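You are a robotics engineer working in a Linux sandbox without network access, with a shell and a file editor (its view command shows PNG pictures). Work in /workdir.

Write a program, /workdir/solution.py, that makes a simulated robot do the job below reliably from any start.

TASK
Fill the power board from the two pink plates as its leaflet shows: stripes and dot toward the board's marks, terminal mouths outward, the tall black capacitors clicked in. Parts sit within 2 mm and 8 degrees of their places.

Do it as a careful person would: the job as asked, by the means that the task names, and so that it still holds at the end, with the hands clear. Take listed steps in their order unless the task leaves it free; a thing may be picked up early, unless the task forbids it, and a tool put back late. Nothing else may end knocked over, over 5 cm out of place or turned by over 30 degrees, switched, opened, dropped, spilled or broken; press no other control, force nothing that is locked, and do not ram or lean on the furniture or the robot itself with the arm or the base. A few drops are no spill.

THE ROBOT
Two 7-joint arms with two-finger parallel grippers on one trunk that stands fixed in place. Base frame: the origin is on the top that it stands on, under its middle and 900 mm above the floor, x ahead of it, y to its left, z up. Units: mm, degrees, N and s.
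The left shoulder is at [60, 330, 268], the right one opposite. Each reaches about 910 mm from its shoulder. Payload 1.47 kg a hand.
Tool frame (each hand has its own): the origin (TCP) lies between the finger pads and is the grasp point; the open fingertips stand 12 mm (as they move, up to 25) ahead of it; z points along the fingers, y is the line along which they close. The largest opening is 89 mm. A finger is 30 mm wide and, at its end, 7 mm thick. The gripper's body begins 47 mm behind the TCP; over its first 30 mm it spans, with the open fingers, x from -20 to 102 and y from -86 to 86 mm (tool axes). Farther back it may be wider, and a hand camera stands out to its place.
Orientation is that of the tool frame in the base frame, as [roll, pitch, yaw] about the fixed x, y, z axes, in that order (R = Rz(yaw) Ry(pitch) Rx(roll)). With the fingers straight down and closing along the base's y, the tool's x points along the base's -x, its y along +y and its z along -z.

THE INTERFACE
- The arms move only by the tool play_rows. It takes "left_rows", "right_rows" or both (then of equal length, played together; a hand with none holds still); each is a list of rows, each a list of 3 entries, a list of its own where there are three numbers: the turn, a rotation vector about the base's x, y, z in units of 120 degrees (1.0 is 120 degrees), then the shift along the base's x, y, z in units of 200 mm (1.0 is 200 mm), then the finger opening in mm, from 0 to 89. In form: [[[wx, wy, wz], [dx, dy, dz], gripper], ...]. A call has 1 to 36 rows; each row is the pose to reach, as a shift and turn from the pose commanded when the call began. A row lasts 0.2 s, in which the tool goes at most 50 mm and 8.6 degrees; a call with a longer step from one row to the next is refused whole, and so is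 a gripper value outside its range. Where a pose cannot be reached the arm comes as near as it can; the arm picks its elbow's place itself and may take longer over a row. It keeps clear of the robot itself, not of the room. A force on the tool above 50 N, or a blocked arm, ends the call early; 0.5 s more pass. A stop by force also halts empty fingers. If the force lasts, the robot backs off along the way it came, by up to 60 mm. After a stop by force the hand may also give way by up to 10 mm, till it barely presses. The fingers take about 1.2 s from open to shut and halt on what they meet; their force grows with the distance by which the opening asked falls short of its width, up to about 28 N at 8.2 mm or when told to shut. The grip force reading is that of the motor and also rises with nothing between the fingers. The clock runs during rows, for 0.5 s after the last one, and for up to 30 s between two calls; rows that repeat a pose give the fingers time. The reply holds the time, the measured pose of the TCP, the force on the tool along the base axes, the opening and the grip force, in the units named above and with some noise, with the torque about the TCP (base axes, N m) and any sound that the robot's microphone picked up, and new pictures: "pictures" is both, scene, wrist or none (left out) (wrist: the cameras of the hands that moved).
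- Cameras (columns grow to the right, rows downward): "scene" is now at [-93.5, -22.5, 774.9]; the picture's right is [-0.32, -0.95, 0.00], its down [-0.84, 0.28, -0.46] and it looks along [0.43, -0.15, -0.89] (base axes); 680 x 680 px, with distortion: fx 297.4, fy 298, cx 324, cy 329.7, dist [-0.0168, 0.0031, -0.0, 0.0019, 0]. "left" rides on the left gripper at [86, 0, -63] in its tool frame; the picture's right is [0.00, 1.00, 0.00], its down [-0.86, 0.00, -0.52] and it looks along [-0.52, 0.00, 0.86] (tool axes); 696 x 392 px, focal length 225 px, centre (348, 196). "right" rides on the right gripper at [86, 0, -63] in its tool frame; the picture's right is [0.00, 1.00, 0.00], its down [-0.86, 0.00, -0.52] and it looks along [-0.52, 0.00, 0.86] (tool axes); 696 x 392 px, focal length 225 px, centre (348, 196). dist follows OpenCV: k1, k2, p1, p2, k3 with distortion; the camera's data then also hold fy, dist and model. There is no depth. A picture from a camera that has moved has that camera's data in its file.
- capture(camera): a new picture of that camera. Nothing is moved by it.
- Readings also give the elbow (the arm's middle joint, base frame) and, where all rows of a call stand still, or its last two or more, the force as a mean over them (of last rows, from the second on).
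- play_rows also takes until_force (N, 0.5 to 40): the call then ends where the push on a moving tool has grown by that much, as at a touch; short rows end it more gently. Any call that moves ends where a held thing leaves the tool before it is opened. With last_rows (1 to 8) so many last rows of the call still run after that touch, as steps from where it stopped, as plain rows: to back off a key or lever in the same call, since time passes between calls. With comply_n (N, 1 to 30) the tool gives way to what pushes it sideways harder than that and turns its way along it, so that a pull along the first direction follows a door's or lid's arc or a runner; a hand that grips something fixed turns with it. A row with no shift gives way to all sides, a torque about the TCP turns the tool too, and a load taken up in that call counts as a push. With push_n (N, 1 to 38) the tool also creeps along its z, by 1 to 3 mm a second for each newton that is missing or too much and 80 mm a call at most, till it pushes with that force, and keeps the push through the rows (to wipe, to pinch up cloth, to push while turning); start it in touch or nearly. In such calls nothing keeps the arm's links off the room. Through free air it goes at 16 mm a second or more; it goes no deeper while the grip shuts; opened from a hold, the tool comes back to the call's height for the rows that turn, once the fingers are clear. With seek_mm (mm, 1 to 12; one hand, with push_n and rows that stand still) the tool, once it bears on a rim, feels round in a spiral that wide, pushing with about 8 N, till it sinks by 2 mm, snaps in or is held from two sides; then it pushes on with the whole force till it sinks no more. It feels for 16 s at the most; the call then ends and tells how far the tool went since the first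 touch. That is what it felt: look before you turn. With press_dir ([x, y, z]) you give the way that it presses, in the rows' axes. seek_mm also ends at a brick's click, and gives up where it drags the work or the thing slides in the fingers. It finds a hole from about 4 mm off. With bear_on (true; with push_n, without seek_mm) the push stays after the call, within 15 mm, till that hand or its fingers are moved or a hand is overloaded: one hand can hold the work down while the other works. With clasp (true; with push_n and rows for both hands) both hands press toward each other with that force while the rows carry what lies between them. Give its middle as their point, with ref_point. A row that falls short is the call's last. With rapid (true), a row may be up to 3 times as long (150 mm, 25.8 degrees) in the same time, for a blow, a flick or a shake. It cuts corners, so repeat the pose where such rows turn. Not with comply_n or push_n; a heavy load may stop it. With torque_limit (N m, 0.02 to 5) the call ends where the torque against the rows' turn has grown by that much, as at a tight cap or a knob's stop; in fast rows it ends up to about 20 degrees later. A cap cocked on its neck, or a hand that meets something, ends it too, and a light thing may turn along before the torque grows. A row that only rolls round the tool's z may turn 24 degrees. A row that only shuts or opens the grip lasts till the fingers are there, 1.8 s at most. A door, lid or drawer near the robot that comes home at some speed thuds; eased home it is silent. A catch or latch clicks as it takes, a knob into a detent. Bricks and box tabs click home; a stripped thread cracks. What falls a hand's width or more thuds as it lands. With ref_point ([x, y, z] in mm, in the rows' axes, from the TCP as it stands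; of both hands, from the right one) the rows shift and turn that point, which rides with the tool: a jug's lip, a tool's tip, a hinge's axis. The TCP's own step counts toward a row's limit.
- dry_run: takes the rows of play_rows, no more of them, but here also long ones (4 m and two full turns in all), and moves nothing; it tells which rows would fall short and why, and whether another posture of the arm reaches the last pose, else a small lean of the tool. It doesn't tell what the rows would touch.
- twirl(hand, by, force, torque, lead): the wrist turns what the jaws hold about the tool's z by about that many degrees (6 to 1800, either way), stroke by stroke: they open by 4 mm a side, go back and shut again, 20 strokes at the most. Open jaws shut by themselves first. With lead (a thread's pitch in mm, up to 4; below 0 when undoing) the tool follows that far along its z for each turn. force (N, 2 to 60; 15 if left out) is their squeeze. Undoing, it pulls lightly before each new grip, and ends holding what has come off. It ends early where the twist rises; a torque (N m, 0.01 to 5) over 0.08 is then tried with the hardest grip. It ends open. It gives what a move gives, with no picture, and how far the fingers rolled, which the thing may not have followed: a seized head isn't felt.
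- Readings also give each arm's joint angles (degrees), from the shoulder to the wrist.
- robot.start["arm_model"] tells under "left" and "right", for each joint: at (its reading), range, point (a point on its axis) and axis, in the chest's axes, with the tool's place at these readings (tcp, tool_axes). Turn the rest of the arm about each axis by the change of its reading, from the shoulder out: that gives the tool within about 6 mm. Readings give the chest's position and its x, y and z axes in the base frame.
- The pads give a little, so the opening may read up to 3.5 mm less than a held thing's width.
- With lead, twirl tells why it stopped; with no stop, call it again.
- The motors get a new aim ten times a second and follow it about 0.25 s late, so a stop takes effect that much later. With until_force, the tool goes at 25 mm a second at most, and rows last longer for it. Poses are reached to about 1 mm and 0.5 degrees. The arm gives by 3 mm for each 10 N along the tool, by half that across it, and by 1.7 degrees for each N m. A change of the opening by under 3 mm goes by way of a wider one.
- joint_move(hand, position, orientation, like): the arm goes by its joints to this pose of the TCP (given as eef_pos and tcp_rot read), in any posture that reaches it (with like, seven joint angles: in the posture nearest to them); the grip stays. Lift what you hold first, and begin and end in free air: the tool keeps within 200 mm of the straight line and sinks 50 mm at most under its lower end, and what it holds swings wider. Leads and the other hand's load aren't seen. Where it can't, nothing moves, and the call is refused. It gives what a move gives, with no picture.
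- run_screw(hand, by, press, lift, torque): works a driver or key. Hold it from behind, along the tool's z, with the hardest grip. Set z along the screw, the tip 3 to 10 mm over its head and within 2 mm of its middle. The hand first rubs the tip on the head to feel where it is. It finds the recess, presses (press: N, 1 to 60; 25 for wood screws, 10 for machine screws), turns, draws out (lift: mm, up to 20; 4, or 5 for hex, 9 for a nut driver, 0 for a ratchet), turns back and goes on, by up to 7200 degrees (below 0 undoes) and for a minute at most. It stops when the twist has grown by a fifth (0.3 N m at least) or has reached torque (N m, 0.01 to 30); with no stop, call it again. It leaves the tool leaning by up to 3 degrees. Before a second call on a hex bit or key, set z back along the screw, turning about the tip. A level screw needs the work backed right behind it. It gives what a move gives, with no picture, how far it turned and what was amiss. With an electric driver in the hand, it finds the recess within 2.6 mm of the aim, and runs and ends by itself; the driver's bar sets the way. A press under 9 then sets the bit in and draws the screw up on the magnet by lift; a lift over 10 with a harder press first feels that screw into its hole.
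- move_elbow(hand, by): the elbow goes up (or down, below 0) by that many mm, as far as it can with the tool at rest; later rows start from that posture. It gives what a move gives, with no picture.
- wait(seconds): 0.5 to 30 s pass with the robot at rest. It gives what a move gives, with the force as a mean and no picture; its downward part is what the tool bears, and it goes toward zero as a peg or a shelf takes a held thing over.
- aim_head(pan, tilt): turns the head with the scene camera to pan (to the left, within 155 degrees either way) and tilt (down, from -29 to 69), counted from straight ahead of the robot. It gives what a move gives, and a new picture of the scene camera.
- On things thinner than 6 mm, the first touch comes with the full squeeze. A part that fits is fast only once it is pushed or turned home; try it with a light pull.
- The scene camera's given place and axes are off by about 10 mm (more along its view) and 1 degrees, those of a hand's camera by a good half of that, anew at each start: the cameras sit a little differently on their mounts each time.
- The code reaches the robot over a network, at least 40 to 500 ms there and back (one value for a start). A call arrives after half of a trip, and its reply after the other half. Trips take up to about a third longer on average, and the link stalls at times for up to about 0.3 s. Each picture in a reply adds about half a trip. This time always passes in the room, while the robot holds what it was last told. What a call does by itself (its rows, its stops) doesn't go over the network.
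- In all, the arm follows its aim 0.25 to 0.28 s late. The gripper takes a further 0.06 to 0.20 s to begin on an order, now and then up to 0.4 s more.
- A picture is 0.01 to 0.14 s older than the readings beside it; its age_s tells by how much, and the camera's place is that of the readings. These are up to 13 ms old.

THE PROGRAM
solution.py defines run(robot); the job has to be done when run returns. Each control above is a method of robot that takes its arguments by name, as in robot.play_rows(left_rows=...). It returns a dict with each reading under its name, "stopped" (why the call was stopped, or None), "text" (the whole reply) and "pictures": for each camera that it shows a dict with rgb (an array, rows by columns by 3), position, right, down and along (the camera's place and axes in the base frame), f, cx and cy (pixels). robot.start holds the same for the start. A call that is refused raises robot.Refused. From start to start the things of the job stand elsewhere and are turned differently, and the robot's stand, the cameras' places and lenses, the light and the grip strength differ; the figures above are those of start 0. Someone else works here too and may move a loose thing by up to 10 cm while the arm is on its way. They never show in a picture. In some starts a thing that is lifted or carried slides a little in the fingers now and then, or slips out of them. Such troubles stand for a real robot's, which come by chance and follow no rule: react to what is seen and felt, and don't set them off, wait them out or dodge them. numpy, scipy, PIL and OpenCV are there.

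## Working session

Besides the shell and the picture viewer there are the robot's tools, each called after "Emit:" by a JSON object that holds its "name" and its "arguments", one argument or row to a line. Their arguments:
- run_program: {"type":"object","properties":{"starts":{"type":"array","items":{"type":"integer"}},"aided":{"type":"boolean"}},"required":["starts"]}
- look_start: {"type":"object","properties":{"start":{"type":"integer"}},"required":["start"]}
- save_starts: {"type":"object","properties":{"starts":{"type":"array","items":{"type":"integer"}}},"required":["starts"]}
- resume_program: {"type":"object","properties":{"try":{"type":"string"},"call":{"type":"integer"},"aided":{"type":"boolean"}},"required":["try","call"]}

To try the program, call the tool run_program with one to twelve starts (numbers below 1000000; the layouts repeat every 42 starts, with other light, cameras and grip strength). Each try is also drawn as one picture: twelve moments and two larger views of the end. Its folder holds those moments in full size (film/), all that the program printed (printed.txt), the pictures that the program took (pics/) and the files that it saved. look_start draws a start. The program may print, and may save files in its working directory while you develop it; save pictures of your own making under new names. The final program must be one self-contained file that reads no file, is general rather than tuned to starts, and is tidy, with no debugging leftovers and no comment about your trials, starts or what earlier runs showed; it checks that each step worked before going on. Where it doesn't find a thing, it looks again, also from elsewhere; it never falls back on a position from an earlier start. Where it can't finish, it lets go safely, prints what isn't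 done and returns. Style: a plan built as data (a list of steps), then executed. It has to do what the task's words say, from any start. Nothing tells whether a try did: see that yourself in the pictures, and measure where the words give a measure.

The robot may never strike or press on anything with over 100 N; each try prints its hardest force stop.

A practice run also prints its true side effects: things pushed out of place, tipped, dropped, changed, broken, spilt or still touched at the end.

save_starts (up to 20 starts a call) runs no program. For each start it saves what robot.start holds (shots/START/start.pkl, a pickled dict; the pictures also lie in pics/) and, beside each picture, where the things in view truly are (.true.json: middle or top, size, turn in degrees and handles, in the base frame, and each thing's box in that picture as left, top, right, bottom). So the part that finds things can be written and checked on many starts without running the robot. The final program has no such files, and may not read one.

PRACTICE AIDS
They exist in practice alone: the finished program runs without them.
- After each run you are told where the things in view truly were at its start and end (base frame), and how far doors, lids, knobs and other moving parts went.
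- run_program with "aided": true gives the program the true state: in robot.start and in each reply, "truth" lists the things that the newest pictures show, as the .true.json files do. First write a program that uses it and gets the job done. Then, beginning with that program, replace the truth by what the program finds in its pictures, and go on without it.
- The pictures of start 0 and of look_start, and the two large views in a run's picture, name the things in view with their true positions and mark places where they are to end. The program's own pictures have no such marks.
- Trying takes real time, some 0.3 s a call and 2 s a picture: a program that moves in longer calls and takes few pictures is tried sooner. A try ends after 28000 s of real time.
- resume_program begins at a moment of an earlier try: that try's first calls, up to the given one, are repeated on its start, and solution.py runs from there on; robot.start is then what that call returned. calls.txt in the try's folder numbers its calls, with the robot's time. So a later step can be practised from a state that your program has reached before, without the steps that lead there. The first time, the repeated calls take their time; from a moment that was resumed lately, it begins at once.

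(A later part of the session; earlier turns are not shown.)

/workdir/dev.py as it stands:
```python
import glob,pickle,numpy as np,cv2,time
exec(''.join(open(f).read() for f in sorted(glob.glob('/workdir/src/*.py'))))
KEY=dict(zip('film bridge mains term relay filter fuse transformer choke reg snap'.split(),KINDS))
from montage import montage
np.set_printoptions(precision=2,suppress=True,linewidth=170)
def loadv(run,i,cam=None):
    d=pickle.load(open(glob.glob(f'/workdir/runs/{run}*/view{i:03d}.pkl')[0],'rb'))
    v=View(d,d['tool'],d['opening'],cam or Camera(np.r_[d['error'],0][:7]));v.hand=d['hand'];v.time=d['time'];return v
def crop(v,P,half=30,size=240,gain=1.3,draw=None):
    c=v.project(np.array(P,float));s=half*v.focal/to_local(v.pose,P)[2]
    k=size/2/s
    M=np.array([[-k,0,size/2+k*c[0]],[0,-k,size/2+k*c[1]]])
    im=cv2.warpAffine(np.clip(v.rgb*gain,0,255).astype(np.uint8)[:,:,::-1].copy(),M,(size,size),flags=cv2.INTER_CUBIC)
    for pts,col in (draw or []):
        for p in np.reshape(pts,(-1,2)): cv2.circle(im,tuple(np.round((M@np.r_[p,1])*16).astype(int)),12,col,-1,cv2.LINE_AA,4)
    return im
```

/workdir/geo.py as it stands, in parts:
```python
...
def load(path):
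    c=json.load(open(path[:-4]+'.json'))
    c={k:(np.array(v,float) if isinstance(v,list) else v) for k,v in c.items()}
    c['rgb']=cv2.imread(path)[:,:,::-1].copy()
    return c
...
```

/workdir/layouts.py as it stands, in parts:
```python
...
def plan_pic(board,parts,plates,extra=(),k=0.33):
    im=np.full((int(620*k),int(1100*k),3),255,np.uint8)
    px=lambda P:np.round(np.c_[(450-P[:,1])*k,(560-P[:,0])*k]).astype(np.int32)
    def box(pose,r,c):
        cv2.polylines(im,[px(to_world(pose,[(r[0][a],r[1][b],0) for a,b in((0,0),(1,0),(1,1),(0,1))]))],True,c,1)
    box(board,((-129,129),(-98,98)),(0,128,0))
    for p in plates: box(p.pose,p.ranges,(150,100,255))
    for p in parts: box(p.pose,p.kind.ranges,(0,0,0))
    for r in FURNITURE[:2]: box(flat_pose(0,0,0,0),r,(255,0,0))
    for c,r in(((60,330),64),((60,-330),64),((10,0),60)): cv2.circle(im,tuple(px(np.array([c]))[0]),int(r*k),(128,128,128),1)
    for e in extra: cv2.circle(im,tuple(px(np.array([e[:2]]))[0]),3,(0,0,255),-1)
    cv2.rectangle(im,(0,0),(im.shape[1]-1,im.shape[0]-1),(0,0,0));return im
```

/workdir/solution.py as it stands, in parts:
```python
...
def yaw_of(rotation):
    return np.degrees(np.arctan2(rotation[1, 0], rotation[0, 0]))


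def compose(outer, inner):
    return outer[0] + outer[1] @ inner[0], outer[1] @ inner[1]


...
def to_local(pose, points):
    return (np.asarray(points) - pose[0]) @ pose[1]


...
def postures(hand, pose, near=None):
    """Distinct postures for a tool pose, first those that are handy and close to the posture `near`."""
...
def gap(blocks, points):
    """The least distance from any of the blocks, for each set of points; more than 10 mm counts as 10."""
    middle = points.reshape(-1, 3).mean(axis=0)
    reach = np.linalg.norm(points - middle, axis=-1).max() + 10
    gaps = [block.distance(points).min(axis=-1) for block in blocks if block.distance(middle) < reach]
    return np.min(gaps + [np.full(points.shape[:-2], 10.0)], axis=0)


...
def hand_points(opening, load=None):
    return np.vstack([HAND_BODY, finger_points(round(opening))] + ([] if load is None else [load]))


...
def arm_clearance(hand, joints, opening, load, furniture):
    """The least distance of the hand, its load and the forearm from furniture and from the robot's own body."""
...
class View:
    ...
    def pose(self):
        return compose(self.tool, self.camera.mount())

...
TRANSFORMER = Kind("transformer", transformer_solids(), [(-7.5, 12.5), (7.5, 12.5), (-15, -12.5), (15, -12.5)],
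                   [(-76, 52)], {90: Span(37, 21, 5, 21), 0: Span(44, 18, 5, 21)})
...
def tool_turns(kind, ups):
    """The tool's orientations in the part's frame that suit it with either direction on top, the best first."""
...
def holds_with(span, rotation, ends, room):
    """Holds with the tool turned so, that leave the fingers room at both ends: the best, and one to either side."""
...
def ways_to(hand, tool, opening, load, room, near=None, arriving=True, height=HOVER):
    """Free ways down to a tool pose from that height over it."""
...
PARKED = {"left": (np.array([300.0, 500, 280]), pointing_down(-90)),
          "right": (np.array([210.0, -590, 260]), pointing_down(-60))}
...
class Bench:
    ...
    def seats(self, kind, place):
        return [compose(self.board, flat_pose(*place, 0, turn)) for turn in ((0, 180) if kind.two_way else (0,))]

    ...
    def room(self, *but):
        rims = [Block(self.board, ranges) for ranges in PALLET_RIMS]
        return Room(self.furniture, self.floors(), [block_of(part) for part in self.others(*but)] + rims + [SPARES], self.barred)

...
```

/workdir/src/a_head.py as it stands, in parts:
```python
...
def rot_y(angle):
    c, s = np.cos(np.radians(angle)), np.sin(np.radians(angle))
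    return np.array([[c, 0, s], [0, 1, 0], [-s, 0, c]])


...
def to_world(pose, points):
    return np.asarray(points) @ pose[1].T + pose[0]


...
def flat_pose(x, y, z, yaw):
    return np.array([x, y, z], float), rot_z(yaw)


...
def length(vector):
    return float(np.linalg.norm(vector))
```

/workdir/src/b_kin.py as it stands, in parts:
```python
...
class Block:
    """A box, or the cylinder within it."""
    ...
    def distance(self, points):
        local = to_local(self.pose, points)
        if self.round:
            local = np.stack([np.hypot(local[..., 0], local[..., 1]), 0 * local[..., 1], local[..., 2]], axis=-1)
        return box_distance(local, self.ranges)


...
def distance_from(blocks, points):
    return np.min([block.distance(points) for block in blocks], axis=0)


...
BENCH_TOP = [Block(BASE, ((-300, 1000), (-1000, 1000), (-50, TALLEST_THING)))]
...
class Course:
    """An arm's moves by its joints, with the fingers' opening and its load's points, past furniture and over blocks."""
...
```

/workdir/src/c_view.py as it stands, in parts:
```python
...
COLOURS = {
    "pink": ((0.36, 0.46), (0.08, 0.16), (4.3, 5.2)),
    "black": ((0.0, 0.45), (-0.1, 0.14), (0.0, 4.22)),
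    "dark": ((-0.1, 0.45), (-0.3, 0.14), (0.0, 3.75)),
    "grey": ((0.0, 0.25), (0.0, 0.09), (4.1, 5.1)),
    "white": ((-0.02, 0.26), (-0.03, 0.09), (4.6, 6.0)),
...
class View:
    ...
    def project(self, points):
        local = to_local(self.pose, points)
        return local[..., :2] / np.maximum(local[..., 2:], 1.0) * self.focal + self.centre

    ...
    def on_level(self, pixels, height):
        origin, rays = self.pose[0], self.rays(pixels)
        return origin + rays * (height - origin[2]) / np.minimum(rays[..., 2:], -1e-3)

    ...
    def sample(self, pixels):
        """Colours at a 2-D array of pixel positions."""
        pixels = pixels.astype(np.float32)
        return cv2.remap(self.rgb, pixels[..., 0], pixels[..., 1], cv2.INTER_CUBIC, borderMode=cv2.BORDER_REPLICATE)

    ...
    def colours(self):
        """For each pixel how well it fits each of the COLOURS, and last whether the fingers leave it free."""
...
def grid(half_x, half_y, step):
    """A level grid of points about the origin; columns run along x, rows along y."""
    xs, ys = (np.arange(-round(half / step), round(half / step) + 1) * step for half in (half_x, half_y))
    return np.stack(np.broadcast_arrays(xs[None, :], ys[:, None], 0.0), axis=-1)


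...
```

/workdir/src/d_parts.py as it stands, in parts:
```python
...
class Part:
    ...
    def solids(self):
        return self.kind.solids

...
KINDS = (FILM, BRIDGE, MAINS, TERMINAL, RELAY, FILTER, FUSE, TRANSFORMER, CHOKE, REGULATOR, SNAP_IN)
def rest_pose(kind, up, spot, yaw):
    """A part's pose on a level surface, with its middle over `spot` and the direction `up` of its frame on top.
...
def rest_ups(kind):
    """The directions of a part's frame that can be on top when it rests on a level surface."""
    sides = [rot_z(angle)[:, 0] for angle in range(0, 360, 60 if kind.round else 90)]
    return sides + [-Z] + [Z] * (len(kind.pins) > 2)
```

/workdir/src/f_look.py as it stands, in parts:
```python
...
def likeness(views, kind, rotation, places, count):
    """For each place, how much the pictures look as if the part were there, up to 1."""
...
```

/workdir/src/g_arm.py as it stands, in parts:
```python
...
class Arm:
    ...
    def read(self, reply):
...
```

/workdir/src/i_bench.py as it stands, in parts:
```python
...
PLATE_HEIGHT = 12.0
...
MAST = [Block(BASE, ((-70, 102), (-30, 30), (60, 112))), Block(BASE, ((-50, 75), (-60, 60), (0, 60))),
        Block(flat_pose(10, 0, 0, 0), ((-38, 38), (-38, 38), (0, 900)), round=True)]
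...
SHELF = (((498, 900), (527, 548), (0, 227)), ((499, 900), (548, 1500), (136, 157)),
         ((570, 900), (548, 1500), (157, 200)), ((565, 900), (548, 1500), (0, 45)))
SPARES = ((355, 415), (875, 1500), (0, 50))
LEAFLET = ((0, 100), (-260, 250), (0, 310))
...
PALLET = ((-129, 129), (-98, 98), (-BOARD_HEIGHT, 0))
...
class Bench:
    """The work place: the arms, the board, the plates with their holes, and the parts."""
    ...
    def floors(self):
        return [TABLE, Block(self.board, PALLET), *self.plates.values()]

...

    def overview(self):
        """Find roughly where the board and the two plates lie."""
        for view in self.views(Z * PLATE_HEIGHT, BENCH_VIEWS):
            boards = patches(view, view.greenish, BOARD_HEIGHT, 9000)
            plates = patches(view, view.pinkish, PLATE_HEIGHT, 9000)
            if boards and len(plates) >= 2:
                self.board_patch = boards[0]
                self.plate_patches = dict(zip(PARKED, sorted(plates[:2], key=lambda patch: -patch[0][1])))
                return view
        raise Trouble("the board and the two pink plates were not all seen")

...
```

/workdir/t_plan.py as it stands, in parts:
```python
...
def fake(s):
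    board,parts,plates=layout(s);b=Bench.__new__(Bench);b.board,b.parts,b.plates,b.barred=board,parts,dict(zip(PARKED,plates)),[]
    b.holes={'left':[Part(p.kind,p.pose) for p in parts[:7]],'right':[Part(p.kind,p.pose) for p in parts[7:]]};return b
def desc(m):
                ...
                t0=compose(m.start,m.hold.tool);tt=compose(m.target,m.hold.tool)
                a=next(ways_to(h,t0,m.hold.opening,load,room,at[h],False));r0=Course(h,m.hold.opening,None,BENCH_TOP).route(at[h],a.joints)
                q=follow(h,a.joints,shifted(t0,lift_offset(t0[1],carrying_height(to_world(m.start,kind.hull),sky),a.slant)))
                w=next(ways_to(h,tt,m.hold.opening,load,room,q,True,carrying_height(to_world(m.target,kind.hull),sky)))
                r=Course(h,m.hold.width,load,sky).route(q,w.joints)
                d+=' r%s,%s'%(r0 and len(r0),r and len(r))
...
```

```bash
cd /workdir; export OMP_NUM_THREADS=1 OPENBLAS_NUM_THREADS=1; python - <<'E'
s=open('layouts.py').read()
s=s.replace("for r in FURNITURE[:2]: box(flat_pose(0,0,0,0),r,(255,0,0))","")
s+='''
def table_of(s):
    k=s%42;return flat_pose(-48-50*(k in DX),-580+50*(k in DY),0,0)
DX,DY=(21,),(14,33)
def furnish(b,table,leaf=None):
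    b.table=table;foot,heading=leaf or (to_world(table,(515,280,0)),np.eye(3))
    pieces=[(table,r) for r in SHELF]+[((foot,heading@rot_y(30)),LEAFLET)]
    b.furniture=MAST+[Block(p,np.add(r,(-2,2))) for p,r in pieces]
'''
open('layouts.py','w').write(s)
s=open('t_plan.py').read()
s=s.replace("parts[7:]]};return b","parts[7:]]};furnish(b,table_of(s));return b")
s=s.replace("Course(h,m.hold.opening,None,BENCH_TOP)","Course(h,m.hold.opening,None,b.furniture,BENCH_TOP)").replace("Course(h,m.hold.width,load,sky)","Course(h,m.hold.width,load,b.furniture,sky)")
open('t_plan.py','w').write(s)
E
(python t_plan.py 14 15 17 19 21 33 16 23 > /tmp/plan1.txt 2>&1 &) 
cat > drops.py <<'E'
from layouts import *
KN={k.name:k for k in KINDS}
def cases():
    for f in sorted(glob.glob('/workdir/runs/01[56]_*/drops.pkl')):
        r=f.split('/')[3]
        for d in pickle.load(open(f,'rb')):
            b=Bench.__new__(Bench);b.board=d['board'];b.plates=dict(zip(('right','left'),[Block(*p) for p in d['plates']]));b.barred=[]
            b.parts=[Part(KN[n],p,not s,pl) for n,p,pl,s in d['parts']];furnish(b,table_of(int(r.split('start')[1])))
            d.update(run=r,bench=b,K=KN[d['kind']],c=np.array(d['truth']['centre'],float));yield d
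CASES=list(cases())
def vw(d,i):
    v=loadv(d['run'],i);v.camera.pink=pickle.load(open(f"/workdir/runs/{d['run']}/view{i:03d}.pkl",'rb'))['pink'];return v
E
python - <<'E'
from drops import *
ims=[]
for n,d in enumerate(CASES):
    v=vw(d,d['overview']);im=crop(v,d['c'],55,116);cv2.putText(im,'%d %s'%(n,d['kind'][:5]),(2,12),0,0.42,(0,0,255),1);ims.append(im)
while len(ims)%12: ims.append(ims[0]*0)
cv2.imwrite('v/a.png',np.vstack([np.hstack(ims[i:i+12]) for i in range(0,len(ims),12)]))
E
```

```text
(no output)
```

View /workdir/v/a.png

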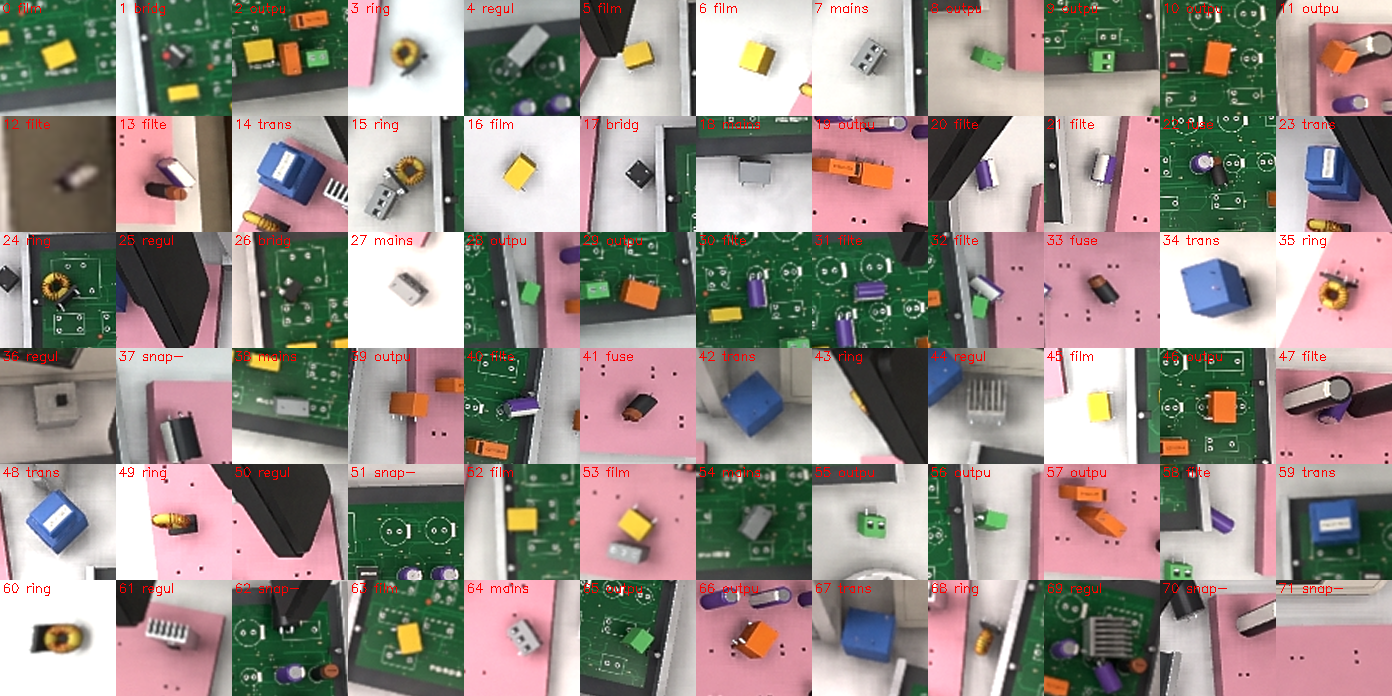

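```bash
cd /workdir; cat /tmp/plan1.txt; pgrep -af t_plan; ls drops.py; python - <<'E'
s=open('src/j_carry.py').read()
print('CARRIED = np.array([0.5, 0.5, 0.05, 0.3, 2, 1.5])' in s)
E
```

```text
14 film l 180/0 c0.7 r1,1 h50 0+0s | film l 180/0 c0.6 r1,1 h50 0+0s | brid l 0/0 c3.9 r1,2 h81 5+1s | main l 180/0 c0.7 r2,1 h52 0+1s | outp r 180/0 c1.8 r1,1 h49 y-10 0+0s | outp r 180/0 c2.2 r1,1 h49 y-10 1+0s | outp r 180/0 c2.1 r1,2 h49 y-14 1+1s | outp r 180/0 c2.4 r1,1 h49 y-14 1+0s | filt r 180/0 c1.8 r1,2 h57 y-8 0+2s | filt r 180/-5 c3.0 r1,2 h66 y-8 6+1s | filt r 0/0 c2.2 r1,1 h56 y-8 1+0s | fuse r -30/0 c3.3 r1,1 h55 y-7 4+0s | tran l 0/25 c7.9 r2,3 h58 24+2s | ring l 180/0 c1.0 r2,2 h61 0+1s | regu l 90/10 c3.7 r1,2 h64 5+1s | snap r 0/0 c2.1 r1,2 h82 y-12 0+1s | snap r 180/0 c2.5 r1,2 h70 y-12 1+1s
15 film l 180/0 c0.5 r1,1 h49 0+0s | film l 180/0 c1.0 r1,1 h52 0+0s | brid l 0/0 c3.1 r1,1 h53 3+0s | main l 180/0 c0.5 r1,1 h49 0+0s | outp r 180/0 c1.6 r1,1 h49 y-11 0+0s | outp r 180/0 c1.0 r1,1 h49 y-11 0+0s | outp r 180/0 c1.9 r1,1 h49 y-15 0+0s | outp r 180/0 c2.0 r1,2 h52 y-15 1+1s | filt r 180/0 c2.2 r2,2 h56 y-8 1+3s | filt r 180/0 c3.0 r1,1 h55 y-8 6+0s | filt r 180/0 c2.1 r1,1 h55 y-8 1+0s | fuse r -30/0 c3.0 r2,1 h55 y-7 2+1s | tran l 0/25 c6.9 r2,2 h69 22+3s | ring l 180/0 c0.9 r2,2 h64 1+2s | regu l 90/25 c4.5 r2,2 h83 13+3s | snap r 0/0 c2.2 r1,2 h70 y-12 1+2s | snap r 180/0 c2.5 r1,2 h75 y-12 2+2s
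17 film l 180/0 c0.5 r1,1 h50 0+0s | film l 180/0 c1.5 r2,2 h53 0+2s | brid l 0/0 c3.0 r1,1 h55 3+0s | main l 180/0 c0.8 r2,1 h51 0+1s | outp r 180/0 c2.0 r1,1 h49 y-10 1+0s | outp r 180/0 c1.1 r1,2 h49 y-10 0+1s | outp r 0/0 c2.4 r2,1 h49 y-14 1+1s | outp r 180/0 c2.6 r1,2 h52 y-14 3+1s | filt r 180/0 c1.8 r1,2 h61 y-8 0+1s | filt r 180/0 c2.5 r1,1 h55 y-8 1+0s | filt r 180/0 c2.0 r1,1 h55 y-8 1+0s | fuse r -30/0 c3.5 r1,1 h55 y-7 5+0s | tran NONE | ring l 180/0 c1.0 r2,2 h64 1+2s | regu l 90/25 c4.5 r2,2 h82 12+3s | snap r 0/0 c2.0 r1,2 h74 y-12 1+1s | snap r 180/0 c2.1 r1,2 h100 y-12 1+2s
drops.py
True
```

```bash
cd /workdir; export OMP_NUM_THREADS=1 OPENBLAS_NUM_THREADS=1; grep -n "FURNITURE" -A4 runs/016_start143/solution.py | head -12; python - <<'E'
from t_plan import *
for s in range(42):
    b=fake(s);p=b.parts[0]
    if p.pose[0][0]-b.table[0][0]>455: print(s,p.pose[0],round(yaw_of(p.pose[1])),b.board[0],round(yaw_of(b.board[1])))
b=fake(17)
for kind in KINDS[:7]:
    for place in kind.places:
        part=next(p for p in b.parts if p.kind is kind and not p.place);part.pose=b.seats(kind,place)[0];part.place=place
part=b.parts[0];room=b.room(part);seat=b.seats(TRANSFORMER,TRANSFORMER.places[0])[0];t=time.time()
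for c,span,R in tool_turns(TRANSFORMER,[Z,Z]):
    T=part.pose[1]@R;lean=np.degrees(np.arcsin(-T[2,0]));hd=yaw_of(T@np.diag([-1,1,-1]))
    if round(lean)%10: continue
    for h in holds_with(span,R,(part.pose,seat),room)[:1]:
        load=to_local(h.tool,TRANSFORMER.hull);tool=compose(part.pose,h.tool)
        g=gap(room.furniture,to_world(tool,hand_points(h.opening)))
        if g<5: continue
        print(round(hd),round(lean),'gap %.0f'%g,[(hand[0],bool(next(ways_to(hand,tool,h.opening,load,room,None,False),None)),bool(next(ways_to(hand,compose(seat,h.tool),h.opening,load,room,None,True),None))) for hand in PARKED],'arm',[round(max([arm_clearance(hand,q,h.opening,load,room.furniture) for q in postures(hand,tool)],default=-99)) for hand in PARKED])
E
```

```text
257:FURNITURE = (((448, 900), (-52, 900), (136, 160)),
258-             ((448, 900), (-52, 10), (0, 232)),
259-             ((510, 900), (-52, 900), (0, 200)),
260-             ((-70, 102), (-30, 30), (60, 112)),
261-             ((-50, 75), (-60, 60), (0, 60)))
--
269:    return np.min([leaflet, mast] + [box_distance(points, ranges) for ranges in FURNITURE], axis=0)
270-
271-
272-def hand_points(opening, load=None):
273-    return np.vstack([HAND_BODY, finger_points(round(opening))] + ([] if load is None else [load]))
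7 [410. 101.  12.] 3 [ 281. -222.   19.] -100
14 [429. 114.  12.] -25 [ 330. -189.   19.] -87
15 [429.  91.  12.] -4 [ 299. -204.   19.] -88
16 [429.  71.  12.] -24 [ 315. -224.   19.] -85
17 [429.  78.  12.] -7 [ 329. -234.   19.] -94
21 [361.  43.  12.] -19 [ 278. -231.   19.] -90
-7 30 gap 10 [('l', True, False), ('r', True, False)] arm [18, 18]
173 -50 gap 10 [('l', True, False), ('r', True, False)] arm [17, 17]
173 -60 gap 10 [('l', True, False), ('r', True, False)] arm [42, 42]
```

```bash
cd /workdir; export OMP_NUM_THREADS=1 OPENBLAS_NUM_THREADS=1; python - <<'E'
from t_plan import *
b=fake(17)
for kind in KINDS[:7]:
    for place in kind.places:
        part=next(p for p in b.parts if p.kind is kind and not p.place);part.pose=b.seats(kind,place)[0];part.place=place
part=b.parts[0];room=b.room(part);seat=b.seats(TRANSFORMER,TRANSFORMER.places[0])[0];t=time.time()
for c,span,R in tool_turns(TRANSFORMER,[Z,Z]):
    T=part.pose[1]@R;lean=np.degrees(np.arcsin(-T[2,0]));hd=yaw_of(T@np.diag([-1,1,-1]))
    for h in holds_with(span,R,(part.pose,seat),room):
        load=to_local(h.tool,TRANSFORMER.hull);tool=compose(part.pose,h.tool);t2=compose(seat,h.tool)
        g=gap(room.furniture,to_world(tool,hand_points(h.opening)))
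        if g<3: continue
        P=to_world(t2,hand_points(h.opening))
        print(round(hd),round(lean),'gap %.0f'%g,bool(next(ways_to('left',tool,h.opening,load,room,None,False),None)),'seat',t2[0],'furn',[round(f.distance(P).min()) for f in room.furniture[3:]],'things %.1f'%gap(room.floors+room.things,P),[(len(postures(hand,t2)),round(max([arm_clearance(hand,q,h.opening,load,room.furniture) for q in postures(hand,t2)],default=-99))) for hand in PARKED])
E
cat /tmp/plan1.txt | tail -n +4 | sed 's/.*| tran/tran/'
```

```text
-7 20 gap 3 False seat [ 387.08 -148.89   50.05] furn [9, 38, 82, 104, 41] things 3.5 [(22, 9), (22, 9)]
-7 25 gap 8 True seat [ 386.78 -153.21   50.48] furn [4, 29, 79, 103, 40] things 3.5 [(28, 4), (19, 4)]
-7 25 gap 10 True seat [ 387.24 -146.53   50.67] furn [4, 23, 77, 102, 39] things 3.6 [(24, 4), (19, 4)]
-7 30 gap 10 True seat [ 386.92 -151.14   50.53] furn [3, 15, 76, 101, 38] things 3.3 [(27, 3), (21, 3)]
-7 30 gap 10 True seat [ 386.45 -157.82   50.93] furn [4, 20, 77, 102, 39] things 3.7 [(24, 4), (19, 4)]
-7 30 gap 10 True seat [ 387.42 -143.96   50.99] furn [3, 9, 75, 101, 38] things 3.7 [(28, 3), (19, 3)]
-7 35 gap 10 True seat [ 387.11 -148.43   51.16] furn [2, 4, 74, 99, 37] things 3.6 [(27, 2), (16, 2)]
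-7 35 gap 10 True seat [ 386.57 -156.19   50.51] furn [3, 6, 75, 101, 37] things 3.2 [(29, 3), (19, 3)]
-7 35 gap 10 True seat [ 387.61 -141.24   51.  ] furn [2, 3, 74, 94, 36] things 0.6 [(30, 2), (16, 2)]
173 -45 gap 4 False seat [ 387.43 -143.9    49.96] furn [3, 2, 74, 87, 33] things 3.2 [(33, 2), (11, 2)]
173 -45 gap 10 True seat [ 388.02 -135.44   49.96] furn [3, 1, 74, 81, 32] things 3.2 [(33, 1), (10, 1)]
173 -50 gap 10 True seat [ 387.64 -140.88   49.61] furn [2, 2, 74, 80, 31] things 3.5 [(38, 2), (8, 2)]
173 -50 gap 8 True seat [ 387.   -150.08   49.7 ] furn [3, 2, 75, 85, 32] things 3.6 [(36, 2), (8, 2)]
173 -50 gap 10 True seat [ 388.28 -131.68   49.51] furn [3, 1, 73, 74, 30] things 3.0 [(37, 1), (8, 1)]
173 -55 gap 10 True seat [ 387.85 -137.79   48.86] furn [3, 2, 74, 75, 29] things 3.6 [(38, 2), (6, 2)]
173 -55 gap 10 True seat [ 387.1  -148.58   48.61] furn [3, 3, 75, 79, 29] things 3.3 [(39, 3), (6, 3)]
173 -55 gap 10 True seat [ 388.44 -129.46   47.39] furn [2, 2, 73, 68, 27] things 1.7 [(40, 2), (6, 2)]
173 -60 gap 10 True seat [ 388.07 -134.69   47.7 ] furn [3, 2, 73, 69, 26] things 3.4 [(40, 2), (5, 2)]
173 -60 gap 10 True seat [ 387.2  -147.19   47.39] furn [3, 3, 74, 74, 27] things 3.1 [(37, 3), (5, 3)]
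173 -65 gap 10 True seat [ 387.82 -138.31   46.3 ] furn [2, 2, 74, 70, 24] things -3.0 [(35, 1), (4, 1)]
173 -65 gap 10 True seat [ 387.35 -145.     46.48] furn [3, 2, 74, 71, 25] things -2.8 [(35, 1), (4, 1)]
tran l 0/15 c4.8 r2,2 h57 12+3s | ring l 180/0 c0.8 r2,2 h64 1+1s | regu l 90/20 c3.9 r1,2 h64 5+1s | snap r 0/0 c2.3 r1,2 h70 y-12 0+1s | snap r 180/0 c2.6 r1,2 h73 y-12 2+1s
```

```bash
cd /workdir; export OMP_NUM_THREADS=1 OPENBLAS_NUM_THREADS=1; cat > src/f_search.py <<'E'
# ---------------------------------------------------------------- finding a part that has fallen

LOOSE = np.array([3, 3, 3, 6, 6, 6])


def without(view, parts):
    """A copy of a view in which the pixels that known parts account for count as hidden."""
    masks = np.zeros(view.colours[:-1].shape, np.uint8)
    for part in parts:
        for solid in part.solids if to_local(view.pose, part.middle)[2] > 50 else ():
            outline = cv2.convexHull(np.round(view.project(to_world(part.pose, solid.corners))).astype(np.int32))
            cv2.fillConvexPoly(masks[list(COLOURS).index(solid.colour)], outline, 1)
            cv2.polylines(masks[list(COLOURS).index(solid.colour)], [outline], True, 1, 3)
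    rest = copy(view)
    rest.colours = view.colours * (1 - (masks * view.colours[:-1]).max(axis=0))
    return rest


def resting_likeness(views, kind, spots, turn_step, count):
    """The ways in which a part can rest over the origin, and the likeness of each on each of the spots."""
    ups = rest_ups(kind) + [Z] * (len(kind.pins) == 2)
    rests = [rest_pose(kind, up, 0 * Z, yaw) for up, yaw in product(ups, range(0, 360, turn_step))]
    return rests, np.array([likeness(views, kind, rotation, spots + place, count) for place, rotation in rests])


def likely_spots(view, kind, spots):
    """Pairs of a likeness and a spot at which the picture may show the part, the best first."""
    own = view.colours[[list(COLOURS).index(solid.colour) for solid in kind.solids[:2]]].max(axis=0)
    contrast = cv2.morphologyEx(np.log(view.rgb + 15), cv2.MORPH_GRADIENT, np.ones((5, 5))).max(axis=2)
    promise = cv2.blur(own * contrast.clip(0, 0.4), (9, 9))
    promise = cv2.remap(promise, view.project(spots + Z * 10).astype(np.float32)[None], None, cv2.INTER_LINEAR)[0]
    spots = spots[np.argsort(-promise)[:min(1500, np.sum(promise > 0.02))]]
    scores = resting_likeness([view], kind, spots, 45, 60)[1].max(axis=0) if len(spots) else np.zeros(1)
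    while scores.max() > 0.3:
        spot = spots[scores.argmax()]
        yield scores.max(), spot
        scores[np.linalg.norm(spots - spot, axis=1) < 30] = 0


E
cat > /tmp/m.py <<'E'
from drops import *
def spots_of(b,mid=(280,-120),half=(225,450),step=4):
    P=(grid(*half,step)+np.r_[mid,0]).reshape(-1,3)
    for f in b.floors()[1:]: P[f.distance(P+Z*5)<0,2]=f.pose[0][2]
    return P[distance_from(b.furniture+[Block(b.table,SPARES)],P+Z*5)>3]
for n,d in enumerate(CASES):
    t=time.time();b=d['bench'];v=without(vw(d,d['overview']),b.parts)
    L=list(islice(likely_spots(v,d['K'],spots_of(b)),6));r=[i for i,(s,p) in enumerate(L) if length((p-d['c'])[:2])<20]
    if r[:1]!=[0] or len(L)>2: print(n,d['kind'][:9],r[:1],' '.join('%.2f'%s+('*' if i in r else '(%d,%d)'%tuple(p[:2])) for i,(s,p) in enumerate(L[:5])),'%.0fs'%(time.time()-t))
E
python - </tmp/m.py
```

```text
1 bridge re [] 0.92(252,-316) 0.92(424,-264) 0.78(248,-284) 0.76(392,-84) 0.75(244,-232) 1s
3 ring chok [] 0.76(256,-308) 0.72(228,-112) 0.71(248,-224) 0.71(408,-248) 0.68(388,-128) 2s
4 regulator [1] 0.92(396,52) 0.86* 0.75(364,-80) 0.73(376,-312) 0.73(432,-260) 3s
7 mains ter [] 0.72(420,-256) 0.70(376,-324) 0.68(292,-316) 0.66(236,-84) 0.65(104,-332) 2s
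8 output te [0] 0.84* 0.72(256,-168) 0.67(260,-272) 0.67(264,-96) 0.64(252,-124) 1s
9 output te [0] 0.78* 0.73(252,-164) 0.70(256,-100) 0.67(348,-108) 0.66(284,-144) 1s
12 filter ca [] 0.83(272,-28) 0.79(296,-64) 0.78(204,-332) 0.75(424,-56) 0.75(240,-68) 1s
13 filter ca [] 0.88(276,-24) 0.78(292,-64) 0.77(204,-332) 0.75(400,-60) 0.75(316,-60) 1s
14 transform [0] 0.78* 0.66(424,84) 0.47(444,152) 0.34(400,108) 1s
15 ring chok [2] 0.77(252,-288) 0.75(408,-240) 0.66* 0.63(352,-292) 0.63(396,-80) 1s
17 bridge re [2] 0.93(388,-268) 0.90(384,-316) 0.86* 0.84(380,-92) 0.79(216,-312) 1s
18 mains ter [5] 0.67(56,256) 0.66(324,-76) 0.64(408,-28) 0.63(208,-164) 0.60(204,-120) 1s
20 filter ca [] 0.82(180,-164) 0.81(188,-132) 0.79(356,-68) 0.75(260,-76) 0.75(324,-76) 1s
21 filter ca [] 0.81(352,-72) 0.78(172,-164) 0.76(188,-128) 0.75(316,-76) 0.75(232,-80) 1s
22 fuse hold [5] 0.92(388,-272) 0.87(220,-308) 0.85(376,-88) 0.82(216,-216) 0.81(388,-236) 1s
23 transform [0] 0.87* 0.52(460,112) 0.49(440,132) 0.44(408,108) 0s
24 ring chok [1] 0.78(380,-248) 0.77* 0.74(404,-272) 0.70(220,-304) 0.68(380,-208) 1s
25 regulator [] 0.80(376,-336) 0.80(392,-260) 0.78(340,-80) 0.74(204,-124) 0.73(304,-316) 1s
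26 bridge re [1] 0.95(408,-260) 0.82* 0.78(388,-108) 0.77(236,-332) 0.77(232,-268) 1s
27 mains ter [0] 0.74* 0.68(344,-24) 0.67(224,-120) 0.67(256,-352) 0.66(420,-256) 1s
28 output te [0] 0.75* 0.74(372,-124) 0.72(320,-120) 0.71(240,-184) 0.70(240,-128) 1s
30 filter ca [0] 0.77* 0.75(200,-148) 0.75(420,-200) 0.75(424,-240) 0.72(376,-96) 1s
31 filter ca [3] 0.75(324,-100) 0.75(200,-160) 0.75(420,-208) 0.75* 0.72(372,-96) 1s
32 filter ca [] 0.75(200,-156) 0.75(420,-196) 0.75(424,-244) 0.72(332,-100) 0.71(380,-96) 1s
33 fuse hold [] 0.94(404,-260) 0.87(232,-292) 0.85(384,-108) 0.84(236,-332) 0.83(224,-188) 1s
34 transform [0] 0.93* 0.52(360,176) 0.50(396,228) 0.44(364,232) 0s
35 ring chok [] 0.78(420,-260) 0.74(392,-244) 0.73(232,-276) 0.70(240,-328) 0.65(220,-128) 1s
36 regulator [] 0.78(420,-256) 0.76(360,-100) 0.75(324,-368) 0.74(340,-348) 0.73(240,-344) 1s
37 snap-in c [] 0.82(344,-408) 0.81(236,-108) 0.79(244,-352) 0.79(316,-104) 0.77(284,-104) 2s
38 mains ter [0] 0.78* 0.74(352,-288) 0.68(192,-148) 0.67(200,-108) 0.67(60,256) 1s
40 filter ca [3] 0.75(364,-112) 0.75(328,-104) 0.74(444,-260) 0.74* 0.72(188,-88) 1s
41 fuse hold [2] 0.87(208,-100) 0.83(176,-280) 0.82* 0.82(192,-188) 0.81(364,-288) 1s
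42 transform [0] 0.94* 0.41(464,-108) 0.31(424,-68) 1s
43 ring chok [] 0.69(196,-200) 0.68(176,-300) 0.66(352,-232) 0.65(360,-184) 0.65(340,-304) 1s
44 regulator [] 0.79(368,-280) 0.77(332,-112) 0.69(244,-332) 0.68(192,-144) 0.67(372,-168) 1s
47 filter ca [0] 0.78* 0.75(380,-180) 0.75(164,-180) 0.75(380,-148) 0.72(164,-88) 1s
48 transform [0] 0.93* 0.45(432,-68) 0.43(428,-16) 1s
49 ring chok [1] 0.76(364,-300) 0.74* 0.73(200,-300) 0.70(196,-264) 0.69(360,-268) 1s
50 regulator [] 0.79(380,-288) 0.76(200,-88) 0.76(328,-84) 0.73(328,-316) 0.72(224,-320) 1s
51 snap-in c [] 0.90(364,-336) 0.79(252,-84) 0.78(320,-80) 0.78(216,-84) 0.78(296,-320) 1s
54 mains ter [0] 0.92* 0.77(388,-248) 0.69(204,-112) 0.68(328,-540) 0.67(72,256) 1s
55 output te [0] 0.86* 0.75(240,-308) 0.73(320,-120) 0.73(228,-192) 0.68(276,-128) 1s
56 output te [1] 0.75(304,-128) 0.75* 0.71(240,-308) 0.67(260,-112) 0.67(228,-188) 1s
58 filter ca [0] 0.76* 0.75(380,-80) 0.75(408,-236) 0.75(188,-100) 0.75(404,-140) 1s
59 transform [0] 0.78* 0.54(388,-132) 0.40(368,-104) 0.35(372,-160) 0.30(392,-104) 1s
60 ring chok [3] 0.74(220,-308) 0.72(404,-264) 0.68(380,-236) 0.68* 0.68(372,-100) 1s
61 regulator [0] 0.86* 0.79(332,-88) 0.78(396,-244) 0.76(292,-324) 0.73(348,-328) 1s
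62 snap-in c [] 0.84(392,-124) 0.81(240,-88) 0.79(272,-88) 0.77(296,-328) 0.75(372,-324) 1s
64 mains ter [0] 0.84* 0.75(380,-268) 0.73(376,-320) 0.70(432,-560) 0.70(236,-92) 1s
65 output te [3] 0.76(236,-184) 0.70(244,-148) 0.67(308,-112) 0.67* 0.64(228,-244) 1s
67 transform [0] 0.85* 0.45(460,-104) 0.31(428,-100) 1s
68 ring chok [4] 0.74(204,-288) 0.74(372,-256) 0.67(380,-332) 0.67(388,-184) 0.64* 1s
69 regulator [2] 0.82(384,-272) 0.81(384,-336) 0.80* 0.77(364,-104) 0.77(276,-320) 1s
70 snap-in c [] 0.78(276,-324) 0.77(328,-84) 0.76(372,-104) 0.74(400,-248) 0.72(240,-68) 1s
71 snap-in c [] 0.78(372,-104) 0.77(276,-324) 0.73(400,-248) 0.73(268,-72) 0.73(404,-376) 1s
```

```bash
cd /workdir; export OMP_NUM_THREADS=1 OPENBLAS_NUM_THREADS=1; python - <<'E'
s=open('src/f_search.py').read()
s=s[:s.index('def likely_spots')]
s+='''def what_is_new(view, earlier, moves):
    """A copy of a view that shows colours only where it differs from an earlier one from the same viewpoint.

    `moves` are pairs of a block that may have been moved since, and its pose at that time.
    """
    points = view.on_level(np.indices(view.rgb.shape[:2]).T[..., ::-1].swapaxes(0, 1), PLATE_HEIGHT)
    for block, then in moves:
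        on_it = block.distance(points) < 6
        points[on_it] = to_world(then, to_local(block.pose, points[on_it]))
    now, before = (np.log(cv2.blur(rgb, (2, 2)).clip(0) + 20) for rgb in (view.rgb, earlier.sample(earlier.project(points))))
    now -= np.median(now - before, axis=(0, 1))
    change = np.min([np.abs(now - np.roll(before, shift, (0, 1))).max(axis=2) for shift in product((-1, 0, 1), repeat=2)], axis=0)
    new = copy(view)
    new.colours = np.vstack([view.colours[:-1] * np.clip(change / 0.08 - 1, 0, 1), view.colours[-1:]])
    return new


def likely_spots(view, kind, spots):
    """Pairs of a likeness and a spot at which the picture may show the part, the best first."""
    own = view.colours[[list(COLOURS).index(solid.colour) for solid in kind.solids]].max(axis=0)
    pixels = view.project(spots + Z * 10).astype(np.float32)
    promise = cv2.remap(cv2.blur(own, (9, 9)), pixels[None], None, cv2.INTER_LINEAR)[0]
    spots = spots[np.argsort(-promise)[:min(1500, np.sum(promise > 0.1))]]
    scores = resting_likeness([view], kind, spots, 45, 60)[1].max(axis=0) if len(spots) else np.zeros(1)
    while scores.max() > 0.25:
        spot = spots[scores.argmax()]
        yield scores.max(), spot
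        scores[np.linalg.norm(spots - spot, axis=1) < 30] = 0


'''
open('src/f_search.py','w').write(s)
E
cat >> drops.py <<'E'
def spots_of(b,mid=(280,-120),half=(225,450),step=4):
    P=(grid(*half,step)+np.r_[mid,0]).reshape(-1,3)
    for f in b.floors()[1:]: P[f.distance(P+Z*5)<0,2]=f.pose[0][2]
    return P[distance_from(b.furniture+[Block(b.table,SPARES)],P+Z*5)>3]
E
cat > /tmp/m.py <<'E'
from drops import *
refs={};ims=[]
for n,d in enumerate(CASES):
    t=time.time();b=d['bench'];v=vw(d,d['overview']);key=d['run'],v.hand
    first=next(c for c in CASES if c['run']==d['run'])
    if v.hand=='right': ref=vw(d,0);ref.camera=v.camera;then=first['board']
    elif key in refs: ref,then=refs[key]
    else: refs[key]=v,d['board'];continue
    if length(ref.pose[0]-v.pose[0])>10: print(n,'other viewpoint');continue
    v=what_is_new(without(v,b.parts),ref,[(Block(b.board,PALLET),then)])
    L=list(islice(likely_spots(v,d['K'],spots_of(b)),6));r=[i for i,(s,p) in enumerate(L) if length((p-d['c'])[:2])<20]
    if r[:1]!=[0] or (len(L)>1 and L[1][0]>0.4) or L[0][0]<0.5: print(n,d['kind'][:9],v.hand[0],r[:1],' '.join('%.2f'%s+('*' if i in r else '(%d,%d)'%tuple(p[:2])) for i,(s,p) in enumerate(L[:4])),'%.0fs'%(time.time()-t))
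    if n in (22,36,62,70): ims.append(np.hstack([v.rgb[::-1,::-1,::-1],np.dstack([v.colours[:-1].max(axis=0)]*3)[::-1,::-1]*255]))
cv2.imwrite('v/a.png',np.vstack(ims))
E
python - </tmp/m.py
```

```text
3 ring chok l [1] 0.65(300,-236) 0.62* 0.57(248,-220) 0.49(272,-196) 2s
4 regulator l [0] 0.85* 0.75(192,-40) 0.40(248,-220) 0.38(412,-212) 2s
7 mains ter l [0] 0.70* 0.46(424,196) 0.38(276,-48) 0.38* 1s
10 output re r [0] 0.47* 1s
12 filter ca r [] 0.75(300,-48) 0.68(424,200) 0.65(200,-324) 0.51(280,-20) 1s
13 filter ca r [1] 0.76(296,-52) 0.70* 0.66(280,-24) 0.65(200,-324) 1s
14 transform l []  1s
15 ring chok l [1] 0.69(332,-184) 0.66* 0.57(352,-384) 0.34(348,-288) 1s
18 mains ter l [1] 0.85(348,-64) 0.73* 0.56(200,-132) 0.40(328,-76) 1s
20 filter ca r [0] 0.81* 0.76(184,-164) 0.68(352,-64) 0.65(128,-64) 1s
21 filter ca r [5] 0.75(188,-164) 0.65(128,-64) 0.62(352,-64) 0.61(388,-372) 1s
22 fuse hold r [0] 0.79* 0.70(192,-140) 0.42(256,-392) 1s
23 transform l []  1s
24 ring chok l [0] 0.77* 0.59(244,-460) 0.50(192,-148) 0.45(276,-268) 1s
25 regulator l [] 0.80(192,-148) 0.65(252,-376) 0.62(388,-360) 0.61(344,-68) 1s
27 mains ter l [0] 0.76* 0.45(176,28) 1s
28 output te r [0] 0.75* 0.56(268,-148) 0.42(284,-176) 0.39* 1s
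30 filter ca r [0] 0.77* 0.71(196,48) 0.34(176,24) 0.32(336,-132) 1s
31 filter ca r [0] 0.75* 0.68(196,48) 0.36(176,24) 0.34(296,-220) 1s
32 filter ca r [2] 0.70(172,40) 0.64(200,52) 0.59* 0.33(300,-224) 1s
33 fuse hold r [0] 0.80* 0.70(236,-292) 0.67(304,-376) 0.45(332,-140) 1s
34 transform l [0] 0.93* 0.52(360,176) 0.47(404,224) 0.43(372,236) 1s
35 ring chok l [1] 0.64(240,-292) 0.60* 0.40(288,-292) 0.36(296,-368) 1s
36 regulator l [] 0.79(356,200) 0.78(380,172) 0.77(448,-192) 0.75(192,40) 1s
37 snap-in c r [] 0.80(344,-408) 0.74(192,48) 0.73(384,180) 0.61(444,-212) 2s
40 filter ca r [0] 0.77* 0.65(260,-396) 0.47(272,-360) 1s
41 fuse hold r [0] 0.82* 0.55(188,-224) 0.46(264,-336) 0.31(264,-412) 1s
42 transform l [0] 0.94* 0.42(428,-60) 0.33(424,-92) 0.32(464,-108) 1s
43 ring chok l [] 0.53(232,-284) 0.34(456,-104) 0.33(264,-416) 0.25(180,-280) 1s
44 regulator l [5] 0.81(432,-68) 0.72(400,-136) 0.69(420,-160) 0.68(436,-100) 1s
47 filter ca r [0] 0.79* 0.64(232,-68) 0.30(244,-40) 0.27(220,-88) 1s
48 transform l [0] 0.87* 0.45(388,-64) 0.37(416,-76) 0.36(432,-20) 1s
49 ring chok l [] 0.66(284,-272) 0.44(252,-216) 0.31(280,-308) 0.26(280,-336) 1s
50 regulator l [] 0.81(388,-56) 0.77(416,-76) 0.58(404,-28) 0.54(368,-76) 1s
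51 snap-in c r [] 0.76(436,-180) 0.69(408,-80) 0.65(236,-64) 0.58(380,-68) 1s
55 output te r [0] 0.85* 0.56(296,-120) 0.55(252,-228) 1s
56 output te r [0] 0.75* 0.53(288,-120) 0.46(264,-236) 0.37(324,-336) 1s
58 filter ca r [0] 0.74* 0.64(176,-308) 0.55(320,-356) 0.49(224,-336) 1s
60 ring chok l [0] 0.68* 0.50(272,-276) 0.30(308,-304) 1s
61 regulator l [] 0.60(244,316) 0.47(184,-296) 0.43(376,64) 0.39(312,-348) 1s
62 snap-in c r [5] 0.63(392,-260) 0.57(172,-308) 0.51(236,312) 0.50(380,-124) 1s
65 output te r [0] 0.73* 0.50(276,-164) 0.44(280,-128) 1s
66 output re r [0] 0.39* 0.35(304,-440) 1s
67 transform l [0] 0.85* 0.45(460,-104) 0.39(420,-88) 0.29(428,-52) 1s
68 ring chok l [1] 0.65(268,-436) 0.64* 0.46(444,-100) 0.39(276,-224) 1s
69 regulator l [1] 0.81(424,-108) 0.81* 0.77(436,-80) 0.71(444,-120) 1s
70 snap-in c r [] 0.68(428,-80) 0.64(308,-68) 0.63(408,-372) 0.43(436,-120) 1s
71 snap-in c r [] 0.69(384,-348) 0.64(372,-388) 0.62(312,-76) 0.61(428,-88) 1s[ WARN:0@57.777] global loadsave.cpp:1063 imwrite_ Unsupported depth image for selected encoder is fallbacked to CV_8U.
```

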